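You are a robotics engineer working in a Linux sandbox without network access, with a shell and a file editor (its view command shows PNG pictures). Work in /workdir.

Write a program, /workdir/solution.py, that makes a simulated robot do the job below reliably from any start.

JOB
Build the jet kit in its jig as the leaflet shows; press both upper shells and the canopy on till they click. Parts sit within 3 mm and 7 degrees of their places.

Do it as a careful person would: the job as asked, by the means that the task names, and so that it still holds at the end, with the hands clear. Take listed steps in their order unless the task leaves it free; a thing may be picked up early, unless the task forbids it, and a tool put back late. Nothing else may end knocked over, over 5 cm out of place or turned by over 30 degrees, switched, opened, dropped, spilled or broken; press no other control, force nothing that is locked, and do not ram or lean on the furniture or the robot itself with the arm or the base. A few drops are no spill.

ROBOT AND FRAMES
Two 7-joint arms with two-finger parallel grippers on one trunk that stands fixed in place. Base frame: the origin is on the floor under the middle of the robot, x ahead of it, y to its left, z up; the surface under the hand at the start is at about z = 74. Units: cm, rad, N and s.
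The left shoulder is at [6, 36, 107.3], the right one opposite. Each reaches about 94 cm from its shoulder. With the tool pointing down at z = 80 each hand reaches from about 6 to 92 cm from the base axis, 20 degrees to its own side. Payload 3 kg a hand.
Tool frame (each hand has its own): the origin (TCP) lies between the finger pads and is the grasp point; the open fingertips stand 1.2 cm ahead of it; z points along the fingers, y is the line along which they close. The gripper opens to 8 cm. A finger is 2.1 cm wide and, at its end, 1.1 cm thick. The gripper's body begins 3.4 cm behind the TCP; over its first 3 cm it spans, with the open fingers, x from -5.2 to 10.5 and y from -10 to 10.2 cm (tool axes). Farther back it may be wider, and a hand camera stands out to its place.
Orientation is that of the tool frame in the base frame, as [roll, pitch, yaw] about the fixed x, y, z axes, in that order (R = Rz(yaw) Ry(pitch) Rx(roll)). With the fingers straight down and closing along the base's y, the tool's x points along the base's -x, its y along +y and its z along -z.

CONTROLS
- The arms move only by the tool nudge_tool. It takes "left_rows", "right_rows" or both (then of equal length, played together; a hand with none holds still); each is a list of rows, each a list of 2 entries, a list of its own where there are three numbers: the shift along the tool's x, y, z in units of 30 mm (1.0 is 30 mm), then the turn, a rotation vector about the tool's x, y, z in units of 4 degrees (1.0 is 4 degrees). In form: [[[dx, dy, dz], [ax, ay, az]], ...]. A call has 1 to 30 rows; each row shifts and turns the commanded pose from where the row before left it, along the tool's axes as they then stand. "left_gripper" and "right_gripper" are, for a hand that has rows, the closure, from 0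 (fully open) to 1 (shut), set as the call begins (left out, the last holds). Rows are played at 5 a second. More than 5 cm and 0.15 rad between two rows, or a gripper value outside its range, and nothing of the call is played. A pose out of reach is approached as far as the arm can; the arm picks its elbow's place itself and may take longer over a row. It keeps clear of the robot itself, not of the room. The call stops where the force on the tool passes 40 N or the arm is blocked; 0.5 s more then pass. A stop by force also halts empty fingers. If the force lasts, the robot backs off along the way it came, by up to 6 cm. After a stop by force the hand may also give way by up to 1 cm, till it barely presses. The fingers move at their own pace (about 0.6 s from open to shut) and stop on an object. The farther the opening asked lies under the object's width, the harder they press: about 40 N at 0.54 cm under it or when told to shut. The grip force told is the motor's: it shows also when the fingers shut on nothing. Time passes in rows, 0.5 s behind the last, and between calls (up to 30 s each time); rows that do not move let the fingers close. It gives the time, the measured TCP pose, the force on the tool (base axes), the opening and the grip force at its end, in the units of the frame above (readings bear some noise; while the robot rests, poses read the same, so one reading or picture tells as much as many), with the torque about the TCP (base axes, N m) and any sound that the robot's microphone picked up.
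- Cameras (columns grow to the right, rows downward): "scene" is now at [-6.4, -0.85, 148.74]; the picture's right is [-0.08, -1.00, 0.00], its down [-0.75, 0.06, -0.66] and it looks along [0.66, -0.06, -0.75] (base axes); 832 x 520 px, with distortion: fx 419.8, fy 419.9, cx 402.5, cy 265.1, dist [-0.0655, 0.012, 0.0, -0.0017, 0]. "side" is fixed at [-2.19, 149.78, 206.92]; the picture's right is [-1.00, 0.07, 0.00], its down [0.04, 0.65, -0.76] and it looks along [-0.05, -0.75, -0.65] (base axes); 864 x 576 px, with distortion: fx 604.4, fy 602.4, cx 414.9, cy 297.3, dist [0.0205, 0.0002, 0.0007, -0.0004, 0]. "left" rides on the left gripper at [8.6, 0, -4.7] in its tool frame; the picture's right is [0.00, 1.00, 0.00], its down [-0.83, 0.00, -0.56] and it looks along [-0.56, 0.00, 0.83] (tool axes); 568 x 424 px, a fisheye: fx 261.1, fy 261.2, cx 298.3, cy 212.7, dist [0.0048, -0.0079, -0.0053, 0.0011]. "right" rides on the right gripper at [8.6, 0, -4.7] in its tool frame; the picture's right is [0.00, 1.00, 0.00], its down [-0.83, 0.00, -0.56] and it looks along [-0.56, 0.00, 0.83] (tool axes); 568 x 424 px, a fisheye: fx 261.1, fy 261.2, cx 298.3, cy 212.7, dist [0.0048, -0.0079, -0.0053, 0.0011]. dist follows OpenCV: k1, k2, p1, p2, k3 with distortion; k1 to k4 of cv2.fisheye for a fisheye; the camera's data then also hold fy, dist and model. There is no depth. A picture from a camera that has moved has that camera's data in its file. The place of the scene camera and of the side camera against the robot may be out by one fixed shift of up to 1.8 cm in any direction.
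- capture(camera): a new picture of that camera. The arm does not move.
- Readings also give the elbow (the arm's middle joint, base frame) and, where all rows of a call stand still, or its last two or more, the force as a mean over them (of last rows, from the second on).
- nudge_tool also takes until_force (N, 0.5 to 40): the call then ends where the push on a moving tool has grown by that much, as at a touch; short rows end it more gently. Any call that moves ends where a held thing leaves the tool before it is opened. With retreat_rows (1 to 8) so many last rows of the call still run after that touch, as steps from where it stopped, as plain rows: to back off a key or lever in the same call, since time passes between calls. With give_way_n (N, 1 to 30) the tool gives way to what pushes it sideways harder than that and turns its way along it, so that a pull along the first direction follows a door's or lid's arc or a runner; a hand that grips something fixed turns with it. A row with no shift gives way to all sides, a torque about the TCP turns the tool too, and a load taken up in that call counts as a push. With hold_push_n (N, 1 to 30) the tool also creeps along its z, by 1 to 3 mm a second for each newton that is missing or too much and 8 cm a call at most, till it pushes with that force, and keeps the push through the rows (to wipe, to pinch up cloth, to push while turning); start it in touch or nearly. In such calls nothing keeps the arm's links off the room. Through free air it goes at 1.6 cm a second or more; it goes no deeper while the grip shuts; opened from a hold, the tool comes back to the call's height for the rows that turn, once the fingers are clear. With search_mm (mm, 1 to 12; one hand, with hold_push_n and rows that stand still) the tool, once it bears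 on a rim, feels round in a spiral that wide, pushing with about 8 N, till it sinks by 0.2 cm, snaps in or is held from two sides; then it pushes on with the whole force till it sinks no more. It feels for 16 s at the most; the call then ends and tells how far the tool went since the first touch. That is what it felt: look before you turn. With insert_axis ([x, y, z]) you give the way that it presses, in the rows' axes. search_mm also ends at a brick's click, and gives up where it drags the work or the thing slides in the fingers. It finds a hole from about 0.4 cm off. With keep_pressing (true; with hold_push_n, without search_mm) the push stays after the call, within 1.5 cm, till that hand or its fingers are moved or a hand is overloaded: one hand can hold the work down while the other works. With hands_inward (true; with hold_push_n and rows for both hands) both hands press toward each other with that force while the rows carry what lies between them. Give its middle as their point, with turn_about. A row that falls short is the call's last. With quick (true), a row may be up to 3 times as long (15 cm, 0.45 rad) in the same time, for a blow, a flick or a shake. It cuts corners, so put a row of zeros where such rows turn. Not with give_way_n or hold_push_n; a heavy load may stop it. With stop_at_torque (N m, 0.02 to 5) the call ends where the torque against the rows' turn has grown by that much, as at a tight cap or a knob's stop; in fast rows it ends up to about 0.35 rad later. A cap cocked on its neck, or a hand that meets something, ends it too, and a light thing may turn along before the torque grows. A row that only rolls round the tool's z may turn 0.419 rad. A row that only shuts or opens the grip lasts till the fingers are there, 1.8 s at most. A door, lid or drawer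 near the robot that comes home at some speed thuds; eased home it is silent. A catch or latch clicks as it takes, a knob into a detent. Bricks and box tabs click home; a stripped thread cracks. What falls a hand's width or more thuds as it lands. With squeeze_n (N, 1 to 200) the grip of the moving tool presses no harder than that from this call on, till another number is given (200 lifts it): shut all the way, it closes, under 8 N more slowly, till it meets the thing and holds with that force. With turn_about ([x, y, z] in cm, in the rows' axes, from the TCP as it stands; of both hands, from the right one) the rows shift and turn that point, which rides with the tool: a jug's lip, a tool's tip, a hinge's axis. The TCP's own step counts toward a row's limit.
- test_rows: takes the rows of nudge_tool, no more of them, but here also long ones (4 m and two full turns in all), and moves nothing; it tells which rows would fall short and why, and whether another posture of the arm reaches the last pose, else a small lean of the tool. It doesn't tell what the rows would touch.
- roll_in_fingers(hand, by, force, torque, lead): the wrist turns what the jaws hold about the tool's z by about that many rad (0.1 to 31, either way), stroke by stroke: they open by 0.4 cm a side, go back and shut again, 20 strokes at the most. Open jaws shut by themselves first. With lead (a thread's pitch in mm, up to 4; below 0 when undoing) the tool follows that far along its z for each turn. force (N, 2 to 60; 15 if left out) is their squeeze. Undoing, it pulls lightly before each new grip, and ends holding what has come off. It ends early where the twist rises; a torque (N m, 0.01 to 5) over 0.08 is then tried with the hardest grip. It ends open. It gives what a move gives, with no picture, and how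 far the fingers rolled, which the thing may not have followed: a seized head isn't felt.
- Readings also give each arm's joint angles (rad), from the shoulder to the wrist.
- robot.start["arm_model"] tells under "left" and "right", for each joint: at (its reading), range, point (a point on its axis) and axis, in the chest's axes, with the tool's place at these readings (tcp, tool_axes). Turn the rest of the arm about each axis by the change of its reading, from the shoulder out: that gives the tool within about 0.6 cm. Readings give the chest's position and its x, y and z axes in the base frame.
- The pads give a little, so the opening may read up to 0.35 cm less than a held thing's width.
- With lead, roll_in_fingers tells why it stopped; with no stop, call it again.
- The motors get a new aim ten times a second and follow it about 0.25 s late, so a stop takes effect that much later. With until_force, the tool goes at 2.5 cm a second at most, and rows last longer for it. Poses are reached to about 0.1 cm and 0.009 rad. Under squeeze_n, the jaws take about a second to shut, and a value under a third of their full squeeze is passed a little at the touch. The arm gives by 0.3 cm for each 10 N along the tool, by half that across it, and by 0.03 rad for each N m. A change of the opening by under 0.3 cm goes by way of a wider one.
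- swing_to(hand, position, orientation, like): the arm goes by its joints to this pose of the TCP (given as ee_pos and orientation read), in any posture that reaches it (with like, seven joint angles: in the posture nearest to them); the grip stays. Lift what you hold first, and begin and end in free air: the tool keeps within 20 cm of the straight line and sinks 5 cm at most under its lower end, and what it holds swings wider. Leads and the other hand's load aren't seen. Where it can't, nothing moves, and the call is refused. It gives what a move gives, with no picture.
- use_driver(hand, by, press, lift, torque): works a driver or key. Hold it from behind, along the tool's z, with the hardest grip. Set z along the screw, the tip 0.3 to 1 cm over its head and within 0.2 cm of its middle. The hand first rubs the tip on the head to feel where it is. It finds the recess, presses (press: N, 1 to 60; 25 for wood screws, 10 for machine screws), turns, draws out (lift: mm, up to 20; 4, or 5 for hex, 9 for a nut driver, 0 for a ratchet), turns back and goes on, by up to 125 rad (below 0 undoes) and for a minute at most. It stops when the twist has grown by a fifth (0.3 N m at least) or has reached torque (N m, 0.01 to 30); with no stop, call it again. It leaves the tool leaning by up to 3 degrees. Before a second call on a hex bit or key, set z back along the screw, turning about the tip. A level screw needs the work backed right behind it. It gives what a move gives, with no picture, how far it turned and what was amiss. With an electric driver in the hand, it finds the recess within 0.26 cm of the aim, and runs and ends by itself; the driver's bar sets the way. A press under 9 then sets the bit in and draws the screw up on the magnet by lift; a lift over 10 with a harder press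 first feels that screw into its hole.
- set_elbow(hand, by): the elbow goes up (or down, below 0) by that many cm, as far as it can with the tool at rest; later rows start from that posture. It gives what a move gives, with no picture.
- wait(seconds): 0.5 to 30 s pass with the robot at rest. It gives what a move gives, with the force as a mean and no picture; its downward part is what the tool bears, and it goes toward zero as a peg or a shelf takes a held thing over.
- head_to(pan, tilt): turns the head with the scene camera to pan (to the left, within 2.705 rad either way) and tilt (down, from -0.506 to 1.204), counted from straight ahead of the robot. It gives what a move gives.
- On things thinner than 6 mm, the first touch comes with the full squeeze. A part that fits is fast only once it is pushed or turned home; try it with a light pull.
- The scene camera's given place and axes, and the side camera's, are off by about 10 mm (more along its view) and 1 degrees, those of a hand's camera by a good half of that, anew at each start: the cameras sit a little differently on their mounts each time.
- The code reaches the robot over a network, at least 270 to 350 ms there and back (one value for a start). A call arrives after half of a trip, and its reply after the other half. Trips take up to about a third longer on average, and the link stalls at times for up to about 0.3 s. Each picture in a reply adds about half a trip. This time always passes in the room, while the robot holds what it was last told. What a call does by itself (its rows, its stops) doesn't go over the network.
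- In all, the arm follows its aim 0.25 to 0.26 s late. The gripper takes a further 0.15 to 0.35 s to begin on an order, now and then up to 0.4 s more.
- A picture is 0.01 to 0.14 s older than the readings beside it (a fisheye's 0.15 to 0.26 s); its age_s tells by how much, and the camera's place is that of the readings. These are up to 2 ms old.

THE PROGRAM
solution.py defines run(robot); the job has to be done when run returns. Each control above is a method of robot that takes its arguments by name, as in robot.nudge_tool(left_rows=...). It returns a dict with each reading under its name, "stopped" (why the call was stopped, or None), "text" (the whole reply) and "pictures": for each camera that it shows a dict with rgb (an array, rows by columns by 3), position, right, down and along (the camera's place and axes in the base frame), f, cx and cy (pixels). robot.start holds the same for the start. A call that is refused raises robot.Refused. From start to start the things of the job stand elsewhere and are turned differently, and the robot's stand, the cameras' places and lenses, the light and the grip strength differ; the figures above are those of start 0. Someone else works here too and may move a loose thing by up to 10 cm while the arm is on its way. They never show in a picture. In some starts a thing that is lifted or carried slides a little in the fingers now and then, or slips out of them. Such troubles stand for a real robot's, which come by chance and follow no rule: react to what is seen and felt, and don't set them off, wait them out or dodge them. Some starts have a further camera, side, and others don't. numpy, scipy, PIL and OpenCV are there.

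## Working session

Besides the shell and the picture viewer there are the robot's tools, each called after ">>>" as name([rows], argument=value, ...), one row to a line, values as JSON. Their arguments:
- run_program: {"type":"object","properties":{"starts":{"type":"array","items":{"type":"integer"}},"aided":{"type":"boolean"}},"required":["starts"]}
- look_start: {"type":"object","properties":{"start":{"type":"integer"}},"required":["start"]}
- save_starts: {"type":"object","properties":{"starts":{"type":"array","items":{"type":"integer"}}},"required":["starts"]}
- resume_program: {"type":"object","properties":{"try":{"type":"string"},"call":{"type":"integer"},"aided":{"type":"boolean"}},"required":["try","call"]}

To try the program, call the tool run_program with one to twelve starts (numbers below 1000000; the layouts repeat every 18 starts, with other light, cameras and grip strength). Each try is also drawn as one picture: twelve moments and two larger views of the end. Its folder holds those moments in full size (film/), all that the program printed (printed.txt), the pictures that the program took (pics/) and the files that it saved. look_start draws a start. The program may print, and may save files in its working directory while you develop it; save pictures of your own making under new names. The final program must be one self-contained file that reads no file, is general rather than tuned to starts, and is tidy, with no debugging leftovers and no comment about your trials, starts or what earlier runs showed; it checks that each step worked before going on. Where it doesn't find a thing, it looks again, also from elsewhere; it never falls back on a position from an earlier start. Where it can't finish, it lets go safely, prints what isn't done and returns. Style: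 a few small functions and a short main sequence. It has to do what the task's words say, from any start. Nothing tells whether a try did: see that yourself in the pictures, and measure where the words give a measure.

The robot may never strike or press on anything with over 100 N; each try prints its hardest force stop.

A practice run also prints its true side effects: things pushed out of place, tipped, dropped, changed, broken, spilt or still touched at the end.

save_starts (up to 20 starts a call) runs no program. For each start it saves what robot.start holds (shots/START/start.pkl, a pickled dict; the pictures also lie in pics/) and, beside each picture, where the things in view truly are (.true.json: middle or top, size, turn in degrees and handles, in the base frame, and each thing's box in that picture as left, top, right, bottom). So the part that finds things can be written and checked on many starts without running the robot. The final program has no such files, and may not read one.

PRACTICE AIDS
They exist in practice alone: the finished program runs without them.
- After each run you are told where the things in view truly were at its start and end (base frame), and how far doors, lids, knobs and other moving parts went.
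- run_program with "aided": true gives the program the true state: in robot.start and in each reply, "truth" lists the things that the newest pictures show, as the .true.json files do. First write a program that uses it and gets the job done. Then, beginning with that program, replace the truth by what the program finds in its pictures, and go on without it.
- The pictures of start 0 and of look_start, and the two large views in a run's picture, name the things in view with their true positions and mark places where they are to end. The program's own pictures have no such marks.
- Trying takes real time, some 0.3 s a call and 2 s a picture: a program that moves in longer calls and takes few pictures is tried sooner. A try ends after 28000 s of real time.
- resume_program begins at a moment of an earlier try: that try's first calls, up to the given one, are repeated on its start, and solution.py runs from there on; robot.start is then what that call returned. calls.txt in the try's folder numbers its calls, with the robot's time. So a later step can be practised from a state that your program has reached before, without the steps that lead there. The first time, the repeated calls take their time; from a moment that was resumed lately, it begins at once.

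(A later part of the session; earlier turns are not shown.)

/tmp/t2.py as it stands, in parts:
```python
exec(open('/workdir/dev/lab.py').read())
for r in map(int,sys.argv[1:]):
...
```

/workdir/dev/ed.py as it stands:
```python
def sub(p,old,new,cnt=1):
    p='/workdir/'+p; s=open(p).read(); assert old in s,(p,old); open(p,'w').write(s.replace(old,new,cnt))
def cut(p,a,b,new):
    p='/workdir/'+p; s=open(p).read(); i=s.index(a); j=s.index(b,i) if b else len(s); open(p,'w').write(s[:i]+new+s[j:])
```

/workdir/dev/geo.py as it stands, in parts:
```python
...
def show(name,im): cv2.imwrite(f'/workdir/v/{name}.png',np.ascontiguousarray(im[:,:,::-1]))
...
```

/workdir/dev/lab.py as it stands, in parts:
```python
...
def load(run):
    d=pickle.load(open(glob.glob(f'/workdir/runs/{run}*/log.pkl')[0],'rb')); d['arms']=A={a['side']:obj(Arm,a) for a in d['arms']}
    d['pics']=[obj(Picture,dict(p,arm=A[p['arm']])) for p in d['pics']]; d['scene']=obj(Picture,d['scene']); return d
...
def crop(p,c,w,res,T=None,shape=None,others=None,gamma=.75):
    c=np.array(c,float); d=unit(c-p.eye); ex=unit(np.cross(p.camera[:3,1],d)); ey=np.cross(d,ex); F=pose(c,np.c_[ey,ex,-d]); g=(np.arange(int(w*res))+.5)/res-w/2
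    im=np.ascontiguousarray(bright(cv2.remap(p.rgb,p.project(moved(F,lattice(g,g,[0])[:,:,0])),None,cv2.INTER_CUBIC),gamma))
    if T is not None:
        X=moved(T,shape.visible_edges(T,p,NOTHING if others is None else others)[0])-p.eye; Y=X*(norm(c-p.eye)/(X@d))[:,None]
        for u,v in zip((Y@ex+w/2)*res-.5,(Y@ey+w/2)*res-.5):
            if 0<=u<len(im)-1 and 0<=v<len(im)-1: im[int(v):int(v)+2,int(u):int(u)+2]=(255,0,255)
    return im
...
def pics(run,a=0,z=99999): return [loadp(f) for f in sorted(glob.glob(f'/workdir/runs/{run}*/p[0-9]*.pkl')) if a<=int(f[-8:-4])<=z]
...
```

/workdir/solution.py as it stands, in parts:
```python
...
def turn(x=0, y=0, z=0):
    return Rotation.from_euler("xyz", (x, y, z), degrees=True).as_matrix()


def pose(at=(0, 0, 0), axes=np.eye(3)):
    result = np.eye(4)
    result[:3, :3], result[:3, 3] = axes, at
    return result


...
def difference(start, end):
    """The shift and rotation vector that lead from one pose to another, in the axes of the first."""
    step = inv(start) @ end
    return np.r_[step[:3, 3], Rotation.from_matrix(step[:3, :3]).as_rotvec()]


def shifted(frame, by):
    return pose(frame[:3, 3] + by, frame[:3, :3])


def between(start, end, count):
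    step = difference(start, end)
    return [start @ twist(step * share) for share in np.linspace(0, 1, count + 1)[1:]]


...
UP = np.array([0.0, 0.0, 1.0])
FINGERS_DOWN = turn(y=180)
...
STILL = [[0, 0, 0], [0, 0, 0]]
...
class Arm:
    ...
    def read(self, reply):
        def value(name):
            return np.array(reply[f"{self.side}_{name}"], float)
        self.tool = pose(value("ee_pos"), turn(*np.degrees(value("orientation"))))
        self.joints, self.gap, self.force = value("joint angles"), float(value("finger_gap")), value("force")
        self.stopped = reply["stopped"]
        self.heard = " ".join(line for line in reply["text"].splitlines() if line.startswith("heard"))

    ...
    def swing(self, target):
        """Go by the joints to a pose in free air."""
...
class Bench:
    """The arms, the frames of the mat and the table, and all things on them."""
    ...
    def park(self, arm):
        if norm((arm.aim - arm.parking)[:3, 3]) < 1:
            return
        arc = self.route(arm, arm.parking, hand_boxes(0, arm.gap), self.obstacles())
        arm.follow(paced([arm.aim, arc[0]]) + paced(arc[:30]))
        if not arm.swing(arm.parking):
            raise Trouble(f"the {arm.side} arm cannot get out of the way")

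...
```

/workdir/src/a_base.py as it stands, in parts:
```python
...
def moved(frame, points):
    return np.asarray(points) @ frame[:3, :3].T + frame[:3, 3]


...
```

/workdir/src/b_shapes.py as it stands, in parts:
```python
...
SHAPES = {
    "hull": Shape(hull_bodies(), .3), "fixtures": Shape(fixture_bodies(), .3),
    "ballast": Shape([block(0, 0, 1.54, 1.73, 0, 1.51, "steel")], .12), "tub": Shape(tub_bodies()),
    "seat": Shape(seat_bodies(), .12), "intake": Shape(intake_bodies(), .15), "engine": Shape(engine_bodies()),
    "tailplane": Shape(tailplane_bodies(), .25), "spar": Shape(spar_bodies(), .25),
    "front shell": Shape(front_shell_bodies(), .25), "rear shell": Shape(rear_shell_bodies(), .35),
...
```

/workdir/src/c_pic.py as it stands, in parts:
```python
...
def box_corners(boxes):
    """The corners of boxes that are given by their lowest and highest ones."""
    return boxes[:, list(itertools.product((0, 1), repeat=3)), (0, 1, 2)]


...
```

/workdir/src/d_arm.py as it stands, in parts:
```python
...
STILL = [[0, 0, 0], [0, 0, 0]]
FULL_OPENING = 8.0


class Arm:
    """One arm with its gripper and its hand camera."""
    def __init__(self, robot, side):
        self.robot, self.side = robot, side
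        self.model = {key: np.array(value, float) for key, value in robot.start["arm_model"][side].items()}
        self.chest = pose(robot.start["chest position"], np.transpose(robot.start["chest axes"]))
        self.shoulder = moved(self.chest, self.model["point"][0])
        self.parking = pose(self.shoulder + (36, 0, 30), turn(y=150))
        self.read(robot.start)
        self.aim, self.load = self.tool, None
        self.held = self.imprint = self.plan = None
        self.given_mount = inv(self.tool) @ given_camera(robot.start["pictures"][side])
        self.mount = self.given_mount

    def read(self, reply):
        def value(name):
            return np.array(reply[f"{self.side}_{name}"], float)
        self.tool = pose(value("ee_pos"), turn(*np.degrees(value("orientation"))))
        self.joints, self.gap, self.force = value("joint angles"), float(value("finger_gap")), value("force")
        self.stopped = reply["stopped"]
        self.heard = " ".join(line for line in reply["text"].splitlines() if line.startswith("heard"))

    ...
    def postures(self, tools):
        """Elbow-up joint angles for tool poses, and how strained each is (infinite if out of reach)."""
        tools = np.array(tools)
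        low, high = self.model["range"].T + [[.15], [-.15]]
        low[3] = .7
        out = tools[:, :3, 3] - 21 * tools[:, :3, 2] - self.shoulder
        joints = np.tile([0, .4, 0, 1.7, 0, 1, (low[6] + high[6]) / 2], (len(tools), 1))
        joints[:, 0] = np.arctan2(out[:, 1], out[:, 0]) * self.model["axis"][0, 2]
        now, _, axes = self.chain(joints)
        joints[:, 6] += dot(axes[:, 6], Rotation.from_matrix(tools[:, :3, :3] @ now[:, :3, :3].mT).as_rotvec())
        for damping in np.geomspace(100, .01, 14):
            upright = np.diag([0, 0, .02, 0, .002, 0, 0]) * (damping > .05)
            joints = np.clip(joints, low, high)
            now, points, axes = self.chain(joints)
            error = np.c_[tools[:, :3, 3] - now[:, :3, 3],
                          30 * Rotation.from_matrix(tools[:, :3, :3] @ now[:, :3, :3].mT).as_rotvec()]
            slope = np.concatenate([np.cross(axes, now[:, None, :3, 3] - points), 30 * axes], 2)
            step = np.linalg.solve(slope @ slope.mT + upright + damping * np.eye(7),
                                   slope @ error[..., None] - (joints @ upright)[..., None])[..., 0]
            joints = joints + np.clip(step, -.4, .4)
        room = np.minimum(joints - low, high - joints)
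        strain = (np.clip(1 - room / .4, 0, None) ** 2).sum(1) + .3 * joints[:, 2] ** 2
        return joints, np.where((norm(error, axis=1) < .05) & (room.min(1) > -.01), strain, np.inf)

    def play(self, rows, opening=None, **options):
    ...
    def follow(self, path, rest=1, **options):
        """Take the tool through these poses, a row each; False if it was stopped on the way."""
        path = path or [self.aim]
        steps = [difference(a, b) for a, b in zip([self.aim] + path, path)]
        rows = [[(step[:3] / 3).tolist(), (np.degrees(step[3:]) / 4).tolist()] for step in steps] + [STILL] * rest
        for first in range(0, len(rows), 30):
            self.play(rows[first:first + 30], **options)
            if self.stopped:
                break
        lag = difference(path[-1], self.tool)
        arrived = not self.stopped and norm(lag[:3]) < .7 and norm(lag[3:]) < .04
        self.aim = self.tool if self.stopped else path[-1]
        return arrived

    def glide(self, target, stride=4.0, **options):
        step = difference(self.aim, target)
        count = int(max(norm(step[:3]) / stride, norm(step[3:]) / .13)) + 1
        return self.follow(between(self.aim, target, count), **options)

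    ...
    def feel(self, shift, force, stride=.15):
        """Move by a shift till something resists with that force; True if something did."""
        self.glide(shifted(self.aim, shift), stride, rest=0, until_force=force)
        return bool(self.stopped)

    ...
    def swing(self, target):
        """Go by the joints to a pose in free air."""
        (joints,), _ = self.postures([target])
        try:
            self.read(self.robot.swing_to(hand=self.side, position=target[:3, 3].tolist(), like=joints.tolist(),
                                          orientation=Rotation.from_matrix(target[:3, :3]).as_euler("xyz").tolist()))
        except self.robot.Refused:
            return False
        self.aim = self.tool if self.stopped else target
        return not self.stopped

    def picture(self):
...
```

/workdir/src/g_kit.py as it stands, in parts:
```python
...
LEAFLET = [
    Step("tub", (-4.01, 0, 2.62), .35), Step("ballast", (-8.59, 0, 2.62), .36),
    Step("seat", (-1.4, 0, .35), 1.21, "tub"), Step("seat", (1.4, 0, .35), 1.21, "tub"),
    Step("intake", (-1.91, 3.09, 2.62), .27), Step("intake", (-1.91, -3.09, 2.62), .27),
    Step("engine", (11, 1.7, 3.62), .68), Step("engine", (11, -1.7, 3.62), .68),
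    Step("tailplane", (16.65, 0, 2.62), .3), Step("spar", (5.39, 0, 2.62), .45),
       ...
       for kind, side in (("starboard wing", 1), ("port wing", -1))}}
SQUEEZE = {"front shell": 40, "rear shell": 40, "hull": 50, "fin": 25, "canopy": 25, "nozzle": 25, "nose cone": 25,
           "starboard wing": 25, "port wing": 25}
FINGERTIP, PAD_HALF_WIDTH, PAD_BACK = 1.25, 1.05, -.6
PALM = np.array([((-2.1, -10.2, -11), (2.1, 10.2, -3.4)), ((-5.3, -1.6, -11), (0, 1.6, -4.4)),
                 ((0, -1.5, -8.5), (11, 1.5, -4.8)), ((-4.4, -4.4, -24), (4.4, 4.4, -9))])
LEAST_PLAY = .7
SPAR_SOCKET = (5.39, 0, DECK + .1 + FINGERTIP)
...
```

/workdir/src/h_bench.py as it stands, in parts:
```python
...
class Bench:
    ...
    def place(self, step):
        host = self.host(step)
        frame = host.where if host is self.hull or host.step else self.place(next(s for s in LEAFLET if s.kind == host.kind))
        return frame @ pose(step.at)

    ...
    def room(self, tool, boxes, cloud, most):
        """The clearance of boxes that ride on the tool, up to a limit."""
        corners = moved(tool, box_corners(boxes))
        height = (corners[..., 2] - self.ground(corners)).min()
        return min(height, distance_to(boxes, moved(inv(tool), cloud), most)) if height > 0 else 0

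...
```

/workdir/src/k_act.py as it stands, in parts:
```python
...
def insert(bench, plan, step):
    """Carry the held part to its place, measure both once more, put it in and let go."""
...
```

View /workdir/start0/pics/000_side.png

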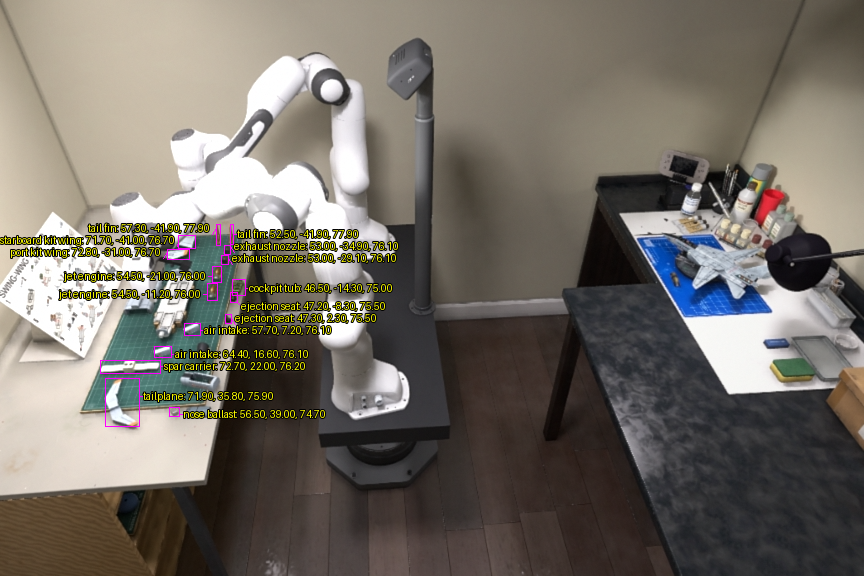

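```bash
cd /workdir && cat > dev/x_reach.py <<'E'
def note(*a): pass
np.set_printoptions(precision=2,suppress=True)
def run(robot):
    b=Bench(robot)
    for a in b.arms: b.park(a)
    a=b.arms[1]
    def rows(path):
        return [[(s[:3] / 3).tolist(), (np.degrees(s[3:]) / 4).tolist()] for s in [difference(p, q) for p, q in zip([a.aim] + path, path)]]
    def go(R):
        r=robot.nudge_tool(right_rows=R); a.read(r)
        print(a.tool[:3,3], r['time_s'], r['stopped'], [k for k in r if 'reach' in k or 'short' in k], [l for l in r['text'].splitlines() if 'reach' in l or 'short' in l or 'command' in l])
    for S,T in ((pose((36,30,90),turn(z=0)@FINGERS_DOWN),pose((16,36,90),turn(z=0)@FINGERS_DOWN)),(pose((76,-20,95),FINGERS_DOWN),pose((96,-20,95),FINGERS_DOWN))):
        print('swing',a.swing(S))
        go(rows(between(S,T,10)+between(T,shifted(T,4*UP),2)))
        go([STILL]*2)
        s=-1 if T[0,3]<50 else 1
        go([[[s,0,0],[0,0,0]],STILL])
        go([[[s,0,0],[0,0,0]],STILL])
        a.aim=a.tool
E
cat src/[a-z]_*.py dev/x_reach.py > solution.py
```

```text
(no output)
```

>>> resume_program(try="025_start43", call=0)

```text
refused: call: 1 to 18 in that try
```

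>>> run_program(starts=[43], aided=true)

```text
start 43: the program ran to its end; ended at 30 s after 14 calls; force stops 0; side effects: none; picture: runs/026_start43/film.png
truly, at the start (base frame, cm): nose ballast middle [62.0, 3.2, 75.7], turned -10.0 degrees; cockpit tub middle [38.0, 35.9, 75.9], turned 25.0 degrees; ejection seat middle [66.5, 5.6, 76.5], turned 36.0 degrees; ejection seat middle [36.3, -21.4, 75.5], turned 117.0 degrees; air intake middle [46.2, 35.2, 76.1], turned 8.0 degrees; jet engine middle [44.5, -11.2, 76.0], turned -180.0 degrees; exhaust nozzle middle [43.0, -29.1, 76.1], turned 18.0 degrees; port kit wing middle [62.8, -31.0, 76.7], turned -90.0 degrees; tail fin middle [42.5, -41.9, 77.9], turned -90.0 degrees; air intake middle [36.7, 0.5, 75.1], turned 85.0 degrees; jet engine middle [44.5, -21.0, 76.0], turned -180.0 degrees; exhaust nozzle middle [43.0, -34.9, 76.1], turned 18.0 degrees; starboard kit wing middle [61.7, -41.0, 76.7], turned -90.0 degrees; tail fin middle [47.3, -41.9, 77.9], turned -90.0 degrees; spar carrier middle [62.7, 22.0, 76.2], turned -90.0 degrees; tailplane middle [61.7, 32.1, 75.9], turned -90.0 degrees
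truly, at the end (base frame, cm): nose ballast middle [62.0, 3.2, 75.7], turned -10.0 degrees; cockpit tub middle [38.0, 35.9, 75.9], turned 25.0 degrees; ejection seat middle [66.5, 5.6, 76.5], turned 36.0 degrees; ejection seat middle [36.3, -21.4, 75.5], turned 117.0 degrees; air intake middle [46.2, 35.2, 76.1], turned 8.0 degrees; jet engine middle [44.5, -11.2, 76.0], turned -180.0 degrees; exhaust nozzle middle [43.0, -29.1, 76.1], turned 18.0 degrees; port kit wing middle [62.8, -31.0, 76.7], turned -90.0 degrees; tail fin middle [42.5, -41.9, 77.9], turned -90.0 degrees; air intake middle [36.7, 0.5, 75.1], turned 85.0 degrees; jet engine middle [44.5, -21.0, 76.0], turned -180.0 degrees; exhaust nozzle middle [43.0, -34.9, 76.1], turned 18.0 degrees; starboard kit wing middle [61.7, -41.0, 76.7], turned -90.0 degrees; tail fin middle [47.3, -41.9, 77.9], turned -90.0 degrees; spar carrier middle [62.7, 22.0, 76.2], turned -90.0 degrees; tailplane middle [61.7, 32.1, 75.9], turned -90.0 degrees
swing True
[22.98 33.89 89.94] 16.2 None ['right hand out of reach, approached as far as the arm can'] ['right hand out of reach, approached as far as the arm can: row 7 (row 7: the arm would meet the other arm; short by 1.0 cm and 0.0 rad)']
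[22.94 33.88 89.95] 17.4 None [] []
[25.97 33.88 89.94] 18.6 None [] []
[29.1  33.78 89.96] 19.8 None [] []
swing True
[ 84.66 -20.06  95.03] 25.4 None ['right hand out of reach, approached as far as the arm can'] ['right hand out of reach, approached as far as the arm can: row 5 (row 5: the arm is stretched; short by 1.4 cm and 0.0 rad)']
[ 84.65 -20.08  95.07] 26.6 None [] []
[ 81.61 -19.98  94.9 ] 28.3 None [] []
[ 78.6  -20.08  95.11] 29.4 None [] []
```

```bash
cd /workdir
cat > /tmp/e1.py <<'E'
import sys; sys.path.insert(0,'/workdir/dev')
from ed import sub,cut
# ---- arm
p='src/d_arm.py'
sub(p,'''FULL_OPENING = 8.0
''','''FULL_OPENING = 8.0
PALM = np.array([((-2.1, -10.2, -11), (2.1, 10.2, -3.4)), ((-5.3, -1.6, -11), (0, 1.6, -4.4)),
                 ((0, -1.5, -8.5), (11, 1.5, -4.8)), ((-4.4, -4.4, -24), (4.4, 4.4, -9))])
''')
sub(p,'''        self.aim, self.load = self.tool, None
''','''        self.aim, self.load, self.mishaps = self.tool, None, []
''')
sub(p,'''        self.stopped = reply["stopped"]
''','''        self.stopped, self.fell_short = reply["stopped"], "out of reach" in reply["text"]
''')
sub(p,'''        return joints, np.where((norm(error, axis=1) < .05) & (room.min(1) > -.01), strain, np.inf)
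''','''        for tool in self.mishaps:
            strain += 1.5 * ((norm((tools - tool)[:, :3, 3], axis=1) < 7) & (norm((tools - tool)[:, :3, :3], axis=(1, 2)) < .6))
        return joints, np.where((norm(error, axis=1) < .05) & (room.min(1) > -.01) & self.off_robot(tools), strain, np.inf)

    def off_robot(self, tools):
        """For which tool poses the hand keeps off the robot's platform and the columns under its shoulders."""
        frames, shoulder = inv(self.chest) @ tools, self.model["point"][0]
        x, y, z = np.moveaxis(frames[:, :3, :3] @ box_corners(PALM).reshape(-1, 3).T + frames[:, :3, 3:], 1, 0)
        return ~((x < 22) & (z < -30) | (np.hypot(x - shoulder[0], np.abs(y) - abs(shoulder[1])) < 14) & (z < 12)).any(1)
''')
sub(p,'''            if self.stopped:
                break
        lag = difference(path[-1], self.tool)
        arrived = not self.stopped and norm(lag[:3]) < .7 and norm(lag[3:]) < .04
        self.aim = self.tool if self.stopped else path[-1]
        return arrived
''','''            if self.stopped or self.fell_short:
                self.aim = self.tool
                return False
        self.aim = path[-1]
        return True
''')
sub(p,'''"""Take the tool through these poses, a row each; False if it was stopped on the way."""''','''"""Take the tool through these poses, a row each; False if it was stopped or fell short on the way."""''')
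sub(p,'''        self.glide(shifted(self.aim, shift), stride, rest=0, until_force=force)
''','''        self.glide(shifted(self.aim, shift), stride, rest=0, until_force=force)
''')
sub(p,'''        (joints,), _ = self.postures([target])
        try:''','''        (joints,), _ = self.postures([target])
        try:''')
sub(p,'''        self.aim = self.tool if self.stopped else target
        return not self.stopped
''','''        arrived = not self.stopped and norm((target - self.tool)[:3, 3]) < .7
        self.aim = target if arrived else self.tool
        return arrived
''')
# ---- kit
p='src/g_kit.py'
cut(p,'SQUEEZE = {','FINGERTIP,','SQUEEZE = 35\n')
cut(p,'PALM = np.array','LEAST_PLAY','')
E
cat dev/ed.py; OMP_NUM_THREADS=1 python3 /tmp/e1.py; grep -n -A4 "^SQUEEZE" src/g_kit.py; cat /tmp/t2.py
```

```text
def sub(p,old,new,cnt=1):
    p='/workdir/'+p; s=open(p).read(); assert old in s,(p,old); open(p,'w').write(s.replace(old,new,cnt))
def cut(p,a,b,new):
    p='/workdir/'+p; s=open(p).read(); i=s.index(a); j=s.index(b,i) if b else len(s); open(p,'w').write(s[:i]+new+s[j:])
69:SQUEEZE = 35
70-FINGERTIP, PAD_HALF_WIDTH, PAD_BACK = 1.25, 1.05, -.6
71-LEAST_PLAY = .7
72-SPAR_SOCKET = (5.39, 0, DECK + .1 + FINGERTIP)
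73-
exec(open('/workdir/dev/lab.py').read())
for r in map(int,sys.argv[1:]):
    b=fake_bench(r,pickle.load(open(f'/tmp/found{r}.pkl','rb'))); t0=time.time(); o=f'== {r%18} {OFFS[r%18]}'
    for t in b.parts:
        if t.kind in('ballast','tub') and t.where[2,2]<.8: t.where=pose(t.centre*(1,1,0)+UP*b.ground(t.centre),turn(z=rpy(t.where)[2]))
    for st in LEAFLET:
        t=next(t for t in b.parts if t.kind==st.kind and not t.step)
        if st.kind=='tailplane':
            rs=next(t for t in b.parts if t.kind=='rear shell'); ss=next(s for s in LEAFLET if s.kind=='rear shell'); t1=time.time(); p=interim_plan(b,rs,rs.where,ss)
            o+=f' | ASIDE {time.time()-t1:.0f}s '+(describe(b,p)+f' {(inv(b.mat)@p.goal)[:2,3].round(1)} {rpy(inv(b.mat)@p.goal)[2]:.0f}' if p else 'NONE')
            if p: rs.where=p.goal
        t1=time.time(); p=fitting_plan(b,t,t.where,st)
        if p is None:
            q=interim_plan(b,t,t.where,st); o+=f' | {st.kind} @{moved(inv(b.mat),t.centre).round()} VIA {time.time()-t1:.0f}s '+(describe(b,q) if q else 'NONE')
        else:
            cl=b.obstacles(t); rm=min(b.room(T,hand_boxes(p.grip.width,p.grip.width+pl),cl,.6) for T,pl in zip(p.stations(),(.7,.25,0)))
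            if len(sys.argv)==2 or rm<.16 or p.stations()[0][2,2]>-.9: o+=f' | {st.kind} {describe(b,p)} r{rm:.2f}'
        t.where=b.place(st); t.step=st
    print(o,f'{time.time()-t0:.0f}s',flush=True)
```

```bash
cd /workdir && ./lg 024_start39 0 330 | head -120
```

```text
44 mat [50.47, 5.0, 75.0] [-0.00 0.01 -0.02|0.0 0.0 -0.1] missing []
44 --- 0 tub
50   located TRUE[ 0.05 -0.01 -0.07] dyaw0 tilt0/0
50 plan right w2.6 tcp[-0.   0.   2.1] lean0/0 c1.1 from[ -2.  -16.5   0. ]
55 gap tub -0.05 (0.5 0.4 0.1) [-0.03 -0.04 0.00|-0.0 0.1 0.2]
56   inhand TRUE[0.13 0.02 0.06] dyaw-0 tilt1/0
56 held tub 0.52 0.56 [0.15 -0.04 0.01|0.2 -0.5 -0.4]
59   inhand TRUE[ 0.01  0.02 -0.04] dyaw0 tilt0/0
59 track tub 284 q0.57 q0.57 [-0.02 0.01 -0.01|0.3 0.1 0.0]
59 host [-0.04 -0.05 0.01|0.0 0.0 0.0]
63 touch tub [0.01 0.04 0.35|0.1 0.1 -0.0]  (-0.3 -0.6 -0.5)
64 rub [0.03 0.02 0.03|0.1 -0.0 -0.0]  (0.4 -1.4 -0.5)
65 touch tub [0.03 0.02 0.03|0.1 -0.0 -0.0]  (0.0 -0.5 -0.3)
66   inhand TRUE[-0.02  0.06  0.01] dyaw0 tilt1/0
66 track tub 284 q0.48 q0.56 [0.02 -0.01 0.03|-0.3 1.1 0.1]
74 sits tub q0.47 q0.47 [-0.01 -0.06 -0.02|-0.9 -0.3 0.1]
74 => OK tub TRUE[-0.03  0.03 -0.08] dyaw-0 tilt0/0 cpu91 real273
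74 --- 1 ballast
80   located TRUE[ 0.05 -0.02 -0.05] dyaw-0 tilt0/0
80 plan right w1.7 tcp[-0.    0.    2.05] lean0/0 c1.8 from[ -7.8 -11.7  -0. ]
89 gap ballast 0.02 (0.3 -0.1 -0.2) [0.00 -0.02 -0.01|-0.3 -0.2 0.0]
90   inhand TRUE[ 0.15 -0.06 -0.05] dyaw-0 tilt0/0
90 held ballast 0.54 0.46 [-0.06 0.01 0.00|0.1 0.1 0.1]
93   inhand TRUE[ 0.17 -0.   -0.01] dyaw-0 tilt0/0
93 track ballast 41 q0.49 q0.79 [0.10 -0.01 0.05|0.1 1.0 0.1]
93 host [0.01 0.01 0.01|0.0 0.0 0.0]
99 touch ballast [0.01 -0.02 0.05|-0.1 -0.0 -0.3]  (0.4 0.2 -0.2)
100   inhand TRUE[ 0.03  0.04 -0.01] dyaw-1 tilt1/0
100 track ballast 41 q0.68 q0.00 
108 sits ballast q0.50 q0.50 [-0.01 0.02 0.00|0.7 -0.5 -0.3]
108 => OK ballast TRUE[-0.05  0.06 -0.09] dyaw-1 tilt0/0 cpu102 real332
108 --- 2 seat
114   located TRUE[-0.05 -0.01 -0.01] dyaw-1 tilt0/0
114 plan right w1.4 tcp[0.25 0.   3.1 ] lean6/6 c2.1 from[-1.9 13.7 -0. ]
128 gap seat -0.02 (-1.1 1.0 0.5) [0.00 -0.07 -0.01|-0.2 0.2 -0.4]
129   inhand TRUE[ 0.03  0.   -0.01] dyaw1 tilt1/0
129 held seat 0.56 0.63 [-0.07 -0.01 -0.00|0.2 0.8 -0.0]
132   inhand TRUE[ 0.01  0.06 -0.02] dyaw1 tilt1/0
132 track seat 78 q0.53 q0.52 [0.05 -0.00 0.04|0.3 -1.3 -0.1]
132 host [0.05 -0.05 0.00|-0.0 0.0 -0.2]
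138 touch seat [0.03 0.02 0.02|-0.4 0.1 0.1]  (0.7 -0.6 0.9)
139   inhand TRUE[ 0.11  0.   -0.01] dyaw1 tilt1/0
139 track seat 78 q0.49 q0.58 [0.11 0.01 0.02|0.9 -2.0 0.2]
147 sits seat q0.41 q0.40 [0.12 0.01 0.05|-0.0 -1.3 0.2]
147 => OK seat TRUE[0.09 0.11 0.03] dyaw1 tilt0/0 cpu114 real389
147 --- 3 seat
155   located TRUE[-0.03 -0.03 -0.01] dyaw0 tilt0/0
155 plan left w1.4 tcp[0.38 0.   2.83] lean0/0 c1.7 from[ 33.6 -16.8   0. ]
164 gap seat -0.01 (0.0 -0.2 0.0) [0.02 0.03 0.03|0.3 -0.2 -0.3]
165   inhand TRUE[-0.02  0.03 -0.01] dyaw-0 tilt1/0
165 held seat 0.42 0.53 [0.02 0.02 0.03|0.1 0.5 -0.0]
168   inhand TRUE[-0.05 -0.02 -0.05] dyaw-0 tilt1/0
168 track seat 151 q0.73 q0.00 
168 host [0.00 0.07 0.00|-0.0 -0.0 -0.0]
172 touch seat [0.11 0.03 1.37|-0.4 -0.1 0.2]  (-0.4 -0.9 1.6)
173 rub [-0.11 -0.10 1.40|-0.4 -0.1 0.2]  (-1.3 0.4 5.0)
174 touch seat [-0.12 -0.10 1.41|-0.4 -0.1 0.2]  (0.4 0.6 0.1)
175 rub [0.02 0.05 1.40|-0.3 -0.1 0.2]  (-0.3 0.3 2.3)
176 touch seat [0.02 0.02 1.40|-0.4 -0.1 0.2]  (-0.1 -0.1 0.9)
177 rub [-0.04 -0.03 1.39|-0.4 -0.1 0.2]  (-0.5 -0.1 2.5)
178 touch seat [-0.04 -0.04 1.40|-0.4 -0.1 0.2]  (-0.4 -0.2 1.8)
179 rub [0.26 -0.12 0.98|-0.4 -0.3 0.1]  (-0.6 -3.9 2.3)
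180 touch seat [0.25 -0.08 0.85|-0.3 -0.5 0.1]  (1.6 -2.1 0.6)
181 rub [-0.02 -0.03 0.88|-0.4 -0.3 -0.1]  (-2.1 -3.2 5.0)
182 touch seat [-0.02 -0.01 0.90|-0.4 -0.3 -0.1]  (1.1 -3.6 1.4)
183 rub [0.09 -0.00 0.76|-0.2 -0.3 -0.2]  (0.9 -3.1 3.6)
184 touch seat [0.11 -0.00 0.77|-0.1 -0.5 -0.2]  (-0.7 -2.9 0.8)
185 rub [-0.16 -0.06 0.29|-0.6 -0.1 0.3]  (0.2 -1.2 -0.2)
186 touch seat [-0.13 -0.05 -0.08|-0.6 -0.1 0.3]  (-0.2 -1.1 -0.5)
187   inhand TRUE[ 0.09 -0.05  0.09] dyaw-0 tilt3/0
187 track seat 151 q0.22 q0.42 [0.29 0.04 0.12|0.6 -2.7 -0.2]
195 sits seat q0.43 q0.42 [-0.08 0.02 0.03|1.2 2.8 0.1]
195 => OK seat TRUE[ 0.04 -0.03  0.04] dyaw-0 tilt0/0 cpu122 real465
195 --- 4 intake
203   located TRUE[ 0.01  0.06 -0.09] dyaw-0 tilt90/89
203 via right w4.5 tcp[-0.44 -0.98  2.7 ] lean59/30 c8.6 from[ -9.4 -18.2  -0.3]
The intake needs another try: the right hand did not get through: None.
The intake needs another try: the right hand did not get through: None.
The intake needs another try: the right hand did not get through: None.
The intake needs another try: the right hand did not get through: None.
The intake needs another try: the right hand did not get through: None.
The intake needs another try: the right hand did not get through: None.
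The intake needs another try: the right hand did not get through: None.
The intake needs another try: the right hand did not get through: None.
Stopped: the intake could not be fitted. Not fitted: intake, intake, engine, engine, tailplane, spar, front shell, rear shell
287 end pics72 cpu150 real571
```

```bash
cd /workdir && for s in 36 37; do ./lg 024_start$s 0 700 'misfit|close|found|located|sits|track|held|wide|gap' | grep -E "touch|=>|host" | cut -c1-110 | head -48; done; grep -n -A12 '"tub"\|"seat"' src/b_shapes.py | sed -n 1,40p
```

```text
77 host [0.03 0.03 -0.00|-0.0 -0.0 -0.2]
83 touch tub [0.07 0.10 0.37|0.1 0.3 -0.1]  (0.1 0.2 0.2)
85 touch tub [-0.06 0.08 0.04|0.1 0.3 -0.2]  (0.4 -0.4 -0.1)
94 => OK tub TRUE[-0.02 -0.03 -0.07] dyaw0 tilt0/0 cpu99 real304
117 host [-0.01 -0.00 0.00|0.0 -0.0 0.0]
123 touch ballast [0.13 0.04 0.01|-0.2 0.1 0.1]  (-0.8 -0.5 -0.1)
132 => OK ballast TRUE[ 0.    0.03 -0.06] dyaw-180 tilt0/0 cpu110 real362
151 host [0.02 0.00 0.00|0.0 0.0 -0.1]
155 touch seat [0.02 -0.02 0.97|-0.3 -0.0 -0.0]  (-0.5 -0.3 0.2)
157 touch seat [0.01 0.03 0.04|-0.2 -0.0 0.0]  (0.7 -1.4 0.9)
166 => OK seat TRUE[0.14 0.05 0.03] dyaw-0 tilt0/0 cpu123 real417
188 host [0.09 -0.10 -0.00|0.0 0.0 -0.2]
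194 touch seat [0.02 0.06 0.05|-0.2 -0.4 0.0]  (-0.1 0.9 0.1)
197 host [0.00 0.01 0.00|0.0 -0.0 0.4]
203 touch seat [0.12 0.00 1.34|0.1 -0.1 -0.2]  (0.8 -3.9 2.4)
205 touch seat [-0.06 0.05 1.25|0.0 -0.1 -0.1]  (-0.7 -5.2 2.4)
207 touch seat [-0.06 -0.04 1.23|0.0 -0.1 0.0]  (-0.9 -4.5 2.2)
209 touch seat [-0.01 0.05 1.19|0.0 -0.1 0.0]  (-0.6 -4.1 2.2)
211 touch seat [-0.10 0.03 1.19|0.1 -0.1 -0.0]  (-0.3 -2.5 -0.2)
213 touch seat [-0.01 -0.01 1.13|0.1 0.0 -0.1]  (0.5 0.5 1.0)
215 touch seat [-0.04 -0.00 1.09|0.0 -0.1 0.0]  (-0.5 -2.1 0.4)
217 touch seat [-0.00 0.04 1.04|0.1 0.0 -0.0]  (0.5 -0.6 0.8)
221 host [-0.15 -0.08 0.00|0.0 -0.0 -0.4]
227 touch seat [0.02 0.03 1.07|-0.5 -0.1 0.1]  (0.6 -0.6 0.6)
229 touch seat [0.14 0.08 0.99|-0.3 -0.1 -0.2]  (2.3 -2.8 1.5)
231 touch seat [0.16 -0.18 0.93|-0.4 -0.1 0.0]  (0.4 -3.8 1.7)
233 touch seat [0.10 0.06 0.93|-0.4 0.0 0.0]  (-0.5 -0.8 1.3)
235 touch seat [0.05 -0.06 0.85|-0.4 0.0 0.0]  (-0.1 -0.4 0.2)
237 touch seat [0.32 0.17 0.56|-0.2 0.1 -0.1]  (-0.7 -1.6 1.4)
239 touch seat [0.04 0.05 0.45|-0.1 0.1 -0.2]  (-0.3 0.3 -1.5)
241 touch seat [0.09 0.09 -0.00|-0.1 0.1 -0.3]  (0.1 -1.4 1.2)
250 => NOT seat TRUE[0.66 0.07 0.34] dyaw-0 tilt48/0 cpu135 real553
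271 host [-0.04 -0.03 0.00|-0.0 0.0 0.0]
277 touch seat [-0.02 0.00 0.80|-0.1 0.1 -0.1]  (0.4 0.4 -0.2)
279 touch seat [0.05 0.01 0.75|0.0 0.0 0.2]  (1.3 0.3 1.1)
281 touch seat [0.02 -0.02 0.72|0.1 0.1 0.3]  (-0.3 0.0 0.8)
283 touch seat [0.10 -0.00 0.65|0.0 0.1 0.2]  (-0.7 -2.4 2.0)
285 touch seat [-0.14 -0.06 0.78|0.0 0.2 0.2]  (-0.4 -0.2 0.3)
287 touch seat [0.14 0.11 0.61|0.3 -0.1 0.1]  (0.8 -2.0 2.0)
289 touch seat [-0.17 -0.12 0.74|0.2 0.1 0.2]  (-0.2 0.2 0.4)
291 touch seat [0.41 0.16 -0.07|0.4 -0.5 0.2]  (0.3 -2.9 2.7)
294 host [0.03 0.05 0.00|0.0 0.0 0.1]
298 touch seat [0.00 0.02 0.48|0.1 0.1 0.3]  (-0.1 0.7 0.1)
300 touch seat [0.06 0.07 0.41|0.0 0.1 0.3]  (-0.5 -1.2 0.3)
302 touch seat [0.08 -0.00 0.37|0.1 0.1 0.3]  (0.9 -0.5 1.2)
304 touch seat [0.13 0.01 0.32|0.0 0.0 0.3]  (0.2 -2.9 2.0)
306 touch seat [-0.18 -0.12 0.46|0.1 0.1 0.3]  (0.1 -0.8 1.4)
308 touch seat [0.11 0.09 0.29|0.2 0.0 0.4]  (-0.3 -1.7 1.6)
63 host [0.03 0.03 0.01|0.0 0.0 0.0]
69 touch tub [0.01 -0.02 0.03|0.1 -0.4 0.1]  (0.2 0.3 0.5)
78 => OK tub TRUE[-0.    0.05 -0.07] dyaw-0 tilt0/0 cpu91 real269
97 host [0.01 0.01 0.00|-0.0 -0.0 -0.0]
103 touch ballast [-0.02 0.06 -0.00|0.4 0.1 0.2]  (-0.2 -0.2 0.5)
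106 host [-0.06 0.01 0.00|-0.0 0.0 -0.1]
112 touch ballast [-0.13 0.07 0.27|-0.2 0.2 0.1]  (-0.2 -3.6 -0.2)
114 touch ballast [-0.06 -0.03 -0.07|-0.2 0.2 0.1]  (1.0 -3.6 0.6)
117 host [-0.05 0.09 -0.00|-0.0 -0.0 -0.1]
122 touch ballast [0.01 0.03 0.05|-0.4 -0.1 -0.3]  (0.6 0.1 0.8)
131 => NOT ballast TRUE[-0.19  0.15  0.44] dyaw178 tilt10/0 cpu104 real362
152 host [0.05 -0.01 0.00|0.0 0.0 0.0]
158 touch ballast [0.04 -0.02 0.62|-0.4 -0.0 -0.2]  (-0.4 0.2 0.1)
160 touch ballast [-0.10 -0.05 0.58|-0.4 -0.0 -0.2]  (0.1 0.2 0.8)
162 touch ballast [0.05 0.02 0.60|-0.4 -0.0 -0.2]  (-0.2 0.3 0.9)
164 touch ballast [-0.29 -0.01 0.39|-0.3 0.2 0.1]  (0.2 2.9 1.2)
166 touch ballast [-0.08 0.02 0.53|-0.2 0.5 0.2]  (-0.3 2.5 1.8)
168 touch ballast [0.29 -0.05 0.59|-0.1 -0.0 -0.3]  (-0.2 0.2 1.1)
170 touch ballast [-0.12 0.04 0.11|0.2 0.3 -0.0]  (0.0 2.2 1.1)
173 host [-0.13 -0.08 -0.00|0.0 -0.0 -0.0]
178 touch ballast [0.17 0.02 0.73|-0.1 -0.0 0.0]  (1.3 -1.6 2.5)
180 touch ballast [0.06 0.02 0.69|0.0 -0.2 -0.2]  (0.2 -2.1 1.7)
182 touch ballast [-0.18 0.04 0.54|0.0 -0.2 -0.0]  (0.7 -1.3 2.1)
184 touch ballast [-0.17 0.01 0.54|-0.2 -0.0 -0.0]  (0.0 -1.2 1.6)
186 touch ballast [0.15 -0.02 0.72|0.0 -0.0 0.1]  (1.5 -1.4 0.9)
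188 touch ballast [0.01 -0.09 0.67|-0.1 -0.0 0.0]  (0.8 -1.4 3.0)
190 touch ballast [0.08 -0.06 0.70|-0.2 -0.0 -0.0]  (0.6 -0.8 1.6)
192 touch ballast [-0.08 0.01 0.63|-0.1 -0.0 0.0]  (-0.4 -0.9 1.9)
196 host [-0.01 -0.11 0.01|-0.0 0.0 0.3]
199 touch ballast [-0.07 0.00 0.36|0.2 -0.1 0.0]  (-0.6 -0.9 1.4)
201 touch ballast [0.01 -0.01 0.40|-0.2 -0.5 0.2]  (0.2 -2.0 2.5)
203 touch ballast [-0.07 0.10 0.37|-0.1 -0.2 0.1]  (0.5 -0.6 1.2)
205 touch ballast [-0.12 0.02 0.33|-0.1 -0.2 0.2]  (-0.4 -1.1 3.1)
207 touch ballast [0.30 -0.07 0.56|-0.2 -0.2 0.1]  (0.2 -1.2 1.3)
209 touch ballast [-0.34 -0.07 0.27|-0.2 -0.1 0.2]  (-2.1 1.2 2.4)
211 touch ballast [0.38 0.05 0.63|-0.1 -0.2 0.1]  (1.5 -0.7 2.8)
213 touch ballast [-0.30 0.08 0.36|-0.1 -0.2 0.2]  (0.2 1.4 3.1)
272:    "ballast": Shape([block(0, 0, 1.54, 1.73, 0, 1.51, "steel")], .12), "tub": Shape(tub_bodies()),
273:    "seat": Shape(seat_bodies(), .12), "intake": Shape(intake_bodies(), .15), "engine": Shape(engine_bodies()),
274-    "tailplane": Shape(tailplane_bodies(), .25), "spar": Shape(spar_bodies(), .25),
275-    "front shell": Shape(front_shell_bodies(), .25), "rear shell": Shape(rear_shell_bodies(), .35),
276-    "fin": Shape(fin_bodies()), "canopy": Shape(canopy_bodies()), "nozzle": Shape(nozzle_bodies(), .15),
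277-    "nose cone": Shape(nose_bodies()),
278-    "starboard wing": Shape(wing_bodies(), .25), "port wing": Shape(mirrored(wing_bodies()), .25)}
279-
280-
281-
282-ROUND = ("engine", "nozzle", "nose cone")
283-
284-
285-@cache
```

```bash
cd /workdir && sed -n 135,200p src/b_shapes.py; grep -h -A8 "ejection seat" runs/011_start0/*.txt 2>/dev/null | head -5 | cut -c1-300; python3 - <<'E'
import json,glob
d=json.load(open(glob.glob('/workdir/shots/0/pics/*scene.true.json')[0]))
for t in (d if isinstance(d,list) else d['things']):
    if t['name'] in('ejection seat','cockpit tub','nose ballast'): print(t)
E
```

```text
         "cream": (5.34, .03, -.14, .22, .03, .04), "black": (3.7, -.02, -.05, .5, .09, .09),
         "olive": (4.3, -.15, -.45, .55, .07, .16), "orange": (4.6, .52, -.55, .4, .17, .22),
         "steel": (4.85, 0, -.08, .6, .07, .06), "brass": (4.3, .31, -.56, .45, .09, .15),
         "iron": (4.1, .06, -.07, .45, .08, .09), "glass": (4.75, -.11, .01, .25, .05, .03),
         "wood": (4.7, .2, -.4, .4, .08, .12), "khaki": (4.19, -.03, -.27, .42, .05, .09),
         "yellow": (4.83, .12, -.54, .3, .07, .15)}
PAINTS = list(TONES)
DECK = 2.6


def hull_bodies():
    def deck(*stations):
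        return loft([[(x, -w, DECK - .55), (x, w, DECK - .55), (x, w, DECK + .02), (x, -w, DECK + .02)]
                     for x, w in stations], "white")

    def seat(x, y, length, width, height):
        return pocket(x, y, (length + .3, width + .3), (length, width), DECK + .02, DECK + .02 + height, "white")

    def bulkhead(ends, half_width, height, roundness):
        return loft([arch(x, half_width, height, roundness, DECK) + [(x, -half_width, 2.05), (x, half_width, 2.05)]
                     for x in ends], "grey")

    return [deck((-10.07, 1.73), (-8, 1.95), (-4.1, 1.95)), deck((-4.21, 4.31), (15, 4.31), (18.59, 3.85)),
            seat(-8.59, 0, 1.8, 1.95, .36), seat(-4.01, 0, 6.15, 2.78, .35), seat(5.39, 0, 2.93, 2.93, .45),
            seat(16.65, 0, 2.55, 2.55, .3), bulkhead((-10.41, -10.05), 1.72, 2.4, .6), bulkhead((18.59, 19), 3.71, 2.64, .4),
            turned([(-12.02, .55), (-11.82, .7), (-10.45, .7)], "white", 0, 3.4),
            *both_sides(seat(-1.91, 3.09, 3.75, 1.66, .27), seat(11, 1.7, 6.75, 2.15, .68),
                        turned([(20.5, .45), (20.3, .6), (19, .6)], "white", 1.7, 3.87))]


def fixture_bodies():
    """The jig and the rests, in the mat's frame."""
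    jig = both_sides(block(-6.55, 2.25, 1.7, .55, 0, 2.4, "wood"), block(-4.7, 3.4, .8, 1.45, 0, 2.4, "wood"),
                     *(block(x, 4.67, 1.7, .6, 0, 2.4, "wood") for x in (-.55, 12.45)))
    rails = [block(x, y + side * offset, length, width, 0, height, "wood")
             for x, y, length, offset, width, height in
             ((11.2, -11, 5.2, 1.15, .25, .5), (21, -11, 5.2, 1.15, .25, .5), (28.6, -12.47, 1.6, 1.28, .25, .5),
              (34.4, -12.47, 1.6, 1.28, .25, .5), (41.4, -8.15, 4, .4, .4, .9), (41.4, -12.95, 4, .4, .4, .9),
              (-16.6, -13.03, 1.6, 1.75, .3, .8)) for side in (-1, 1)]
    bars = [block(x, y, 6.4, .8, 0, 1.3, "black") for x, y in ((30.3, 6), (30.3, 11.8), (40.3, 7.6), (40.3, 1.7))]
    return jig + rails + bars + [block(19.45, 0, .85, 3.2, 0, 2.4, "wood")]


def tub_bodies():
    return [block(0, 0, 5.91, 2.5, 0, .18, "olive")] + [
        body for x in (-1.4, 1.4) for body in (pocket(x, 0, (2.68, 2.58), (1.71, 1.63), .18, 1.57, "olive", .35),
                                               block(x - 1.05, 0, .31, 1.94, 1.57, 2.14, "iron"),
                                               *both_sides(block(x + .1, 1.08, 1.2, .25, 1.57, 1.6, "iron")))]


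def seat_bodies():
    return [plate([(.12, 1.3), (.12, 2.52), (.67, 2.52), (.67, 0), (-.67, 0), (-.67, 1.3)], .68, "black"),
            plate([(-.65, 1.3), (.12, 1.3), (.12, 2.46), (0, 2.46), (0, 1.41), (-.65, 1.41)], .53, "khaki"),
            block(.34, 0, .64, .89, 2.52, 3.02, "black"), block(-.05, 0, .14, .63, 2.88, 3.02, "yellow")]


def intake_bodies():
    return [plate([(-1.79, 0), (1.79, 0), (1.79, 2.33), (-2.67, 2.17), (-1.79, .4)], .735, "grey"),
            *both_sides(block(-1.41, .74, .3, .02, .74, 2.18, "orange"))]


def spar_bodies():
    bar = [[(x * width / 2, y, z) for x, z in ((-1, .76), (1, .76), (1, 1.17), (-1, 1.17))]
           for y, width in ((1.4, 2.23), (7.8, 2.23), (8.2, 1.7))]
    return [block(0, 0, 2.8, 2.8, 0, 2.35, "cream"), *both_sides(loft(bar, "cream"))]

ejection seat call 39
pick [0.01  0.033 0.01 ] gap 1.34 12.2 [-0.2, 0.9, 0.0] 
  try (0, 0) [-0.02  0.    0.11] [0.5, -0.1, 0.4] 
  open 1.86 [-0.6, -0.1, -0.5] 
  true [-5.3  0.   4.5] -90.0 0
{'name': 'nose ballast', 'centre': [56.5, 39.0, 74.7], 'size': [1.6, 1.8, 1.5], 'yaw': -143.0, 'tilt': 0, 'foot_top_z': [74.0, 75.5], 'box': [204, 286, 215, 297]}
{'name': 'cockpit tub', 'centre': [46.5, -14.3, 75.0], 'size': [6.0, 2.6, 2.1], 'yaw': 83.0, 'tilt': 0, 'foot_top_z': [74.0, 76.1], 'box': [430, 306, 457, 320]}
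{'name': 'ejection seat', 'centre': [47.3, 2.3, 75.5], 'size': [1.4, 1.4, 3.0], 'yaw': -3.0, 'tilt': 0, 'foot_top_z': [74.0, 77.0], 'box': [364, 307, 371, 319]}
{'name': 'ejection seat', 'centre': [47.2, -8.3, 75.5], 'size': [1.4, 1.4, 3.0], 'yaw': -111.0, 'tilt': 0, 'foot_top_z': [74.0, 77.0], 'box': [412, 305, 420, 317]}
```

```bash
cd /workdir && cat > /tmp/a3.py <<'E'
exec(open('/workdir/dev/lab.py').read())
ims=[]
for run,a,z in (('024_start39',68,74),('024_start39',141,147),('024_start39',168,168),('024_start39',187,195)):
  for p in pics(run,a,z):
    b=p.bench; T=b.place(LEAFLET[0])
    ims.append(crop(p,moved(T,(0.5,0,1.6)),7,42,T,SHAPES['tub'] if len(ims)%3==1 else None,gamma=.6) if len(ims)%3==1 else crop(p,moved(T,(0.5,0,1.6)),7,42,gamma=.6))
print(len(ims))
while len(ims)%4: ims.append(ims[0]*0)
show('a',np.vstack([np.hstack(ims[i:i+4]) for i in range(0,len(ims),4)]))
E
OMP_NUM_THREADS=1 python3 /tmp/a3.py
```

```text
11
```

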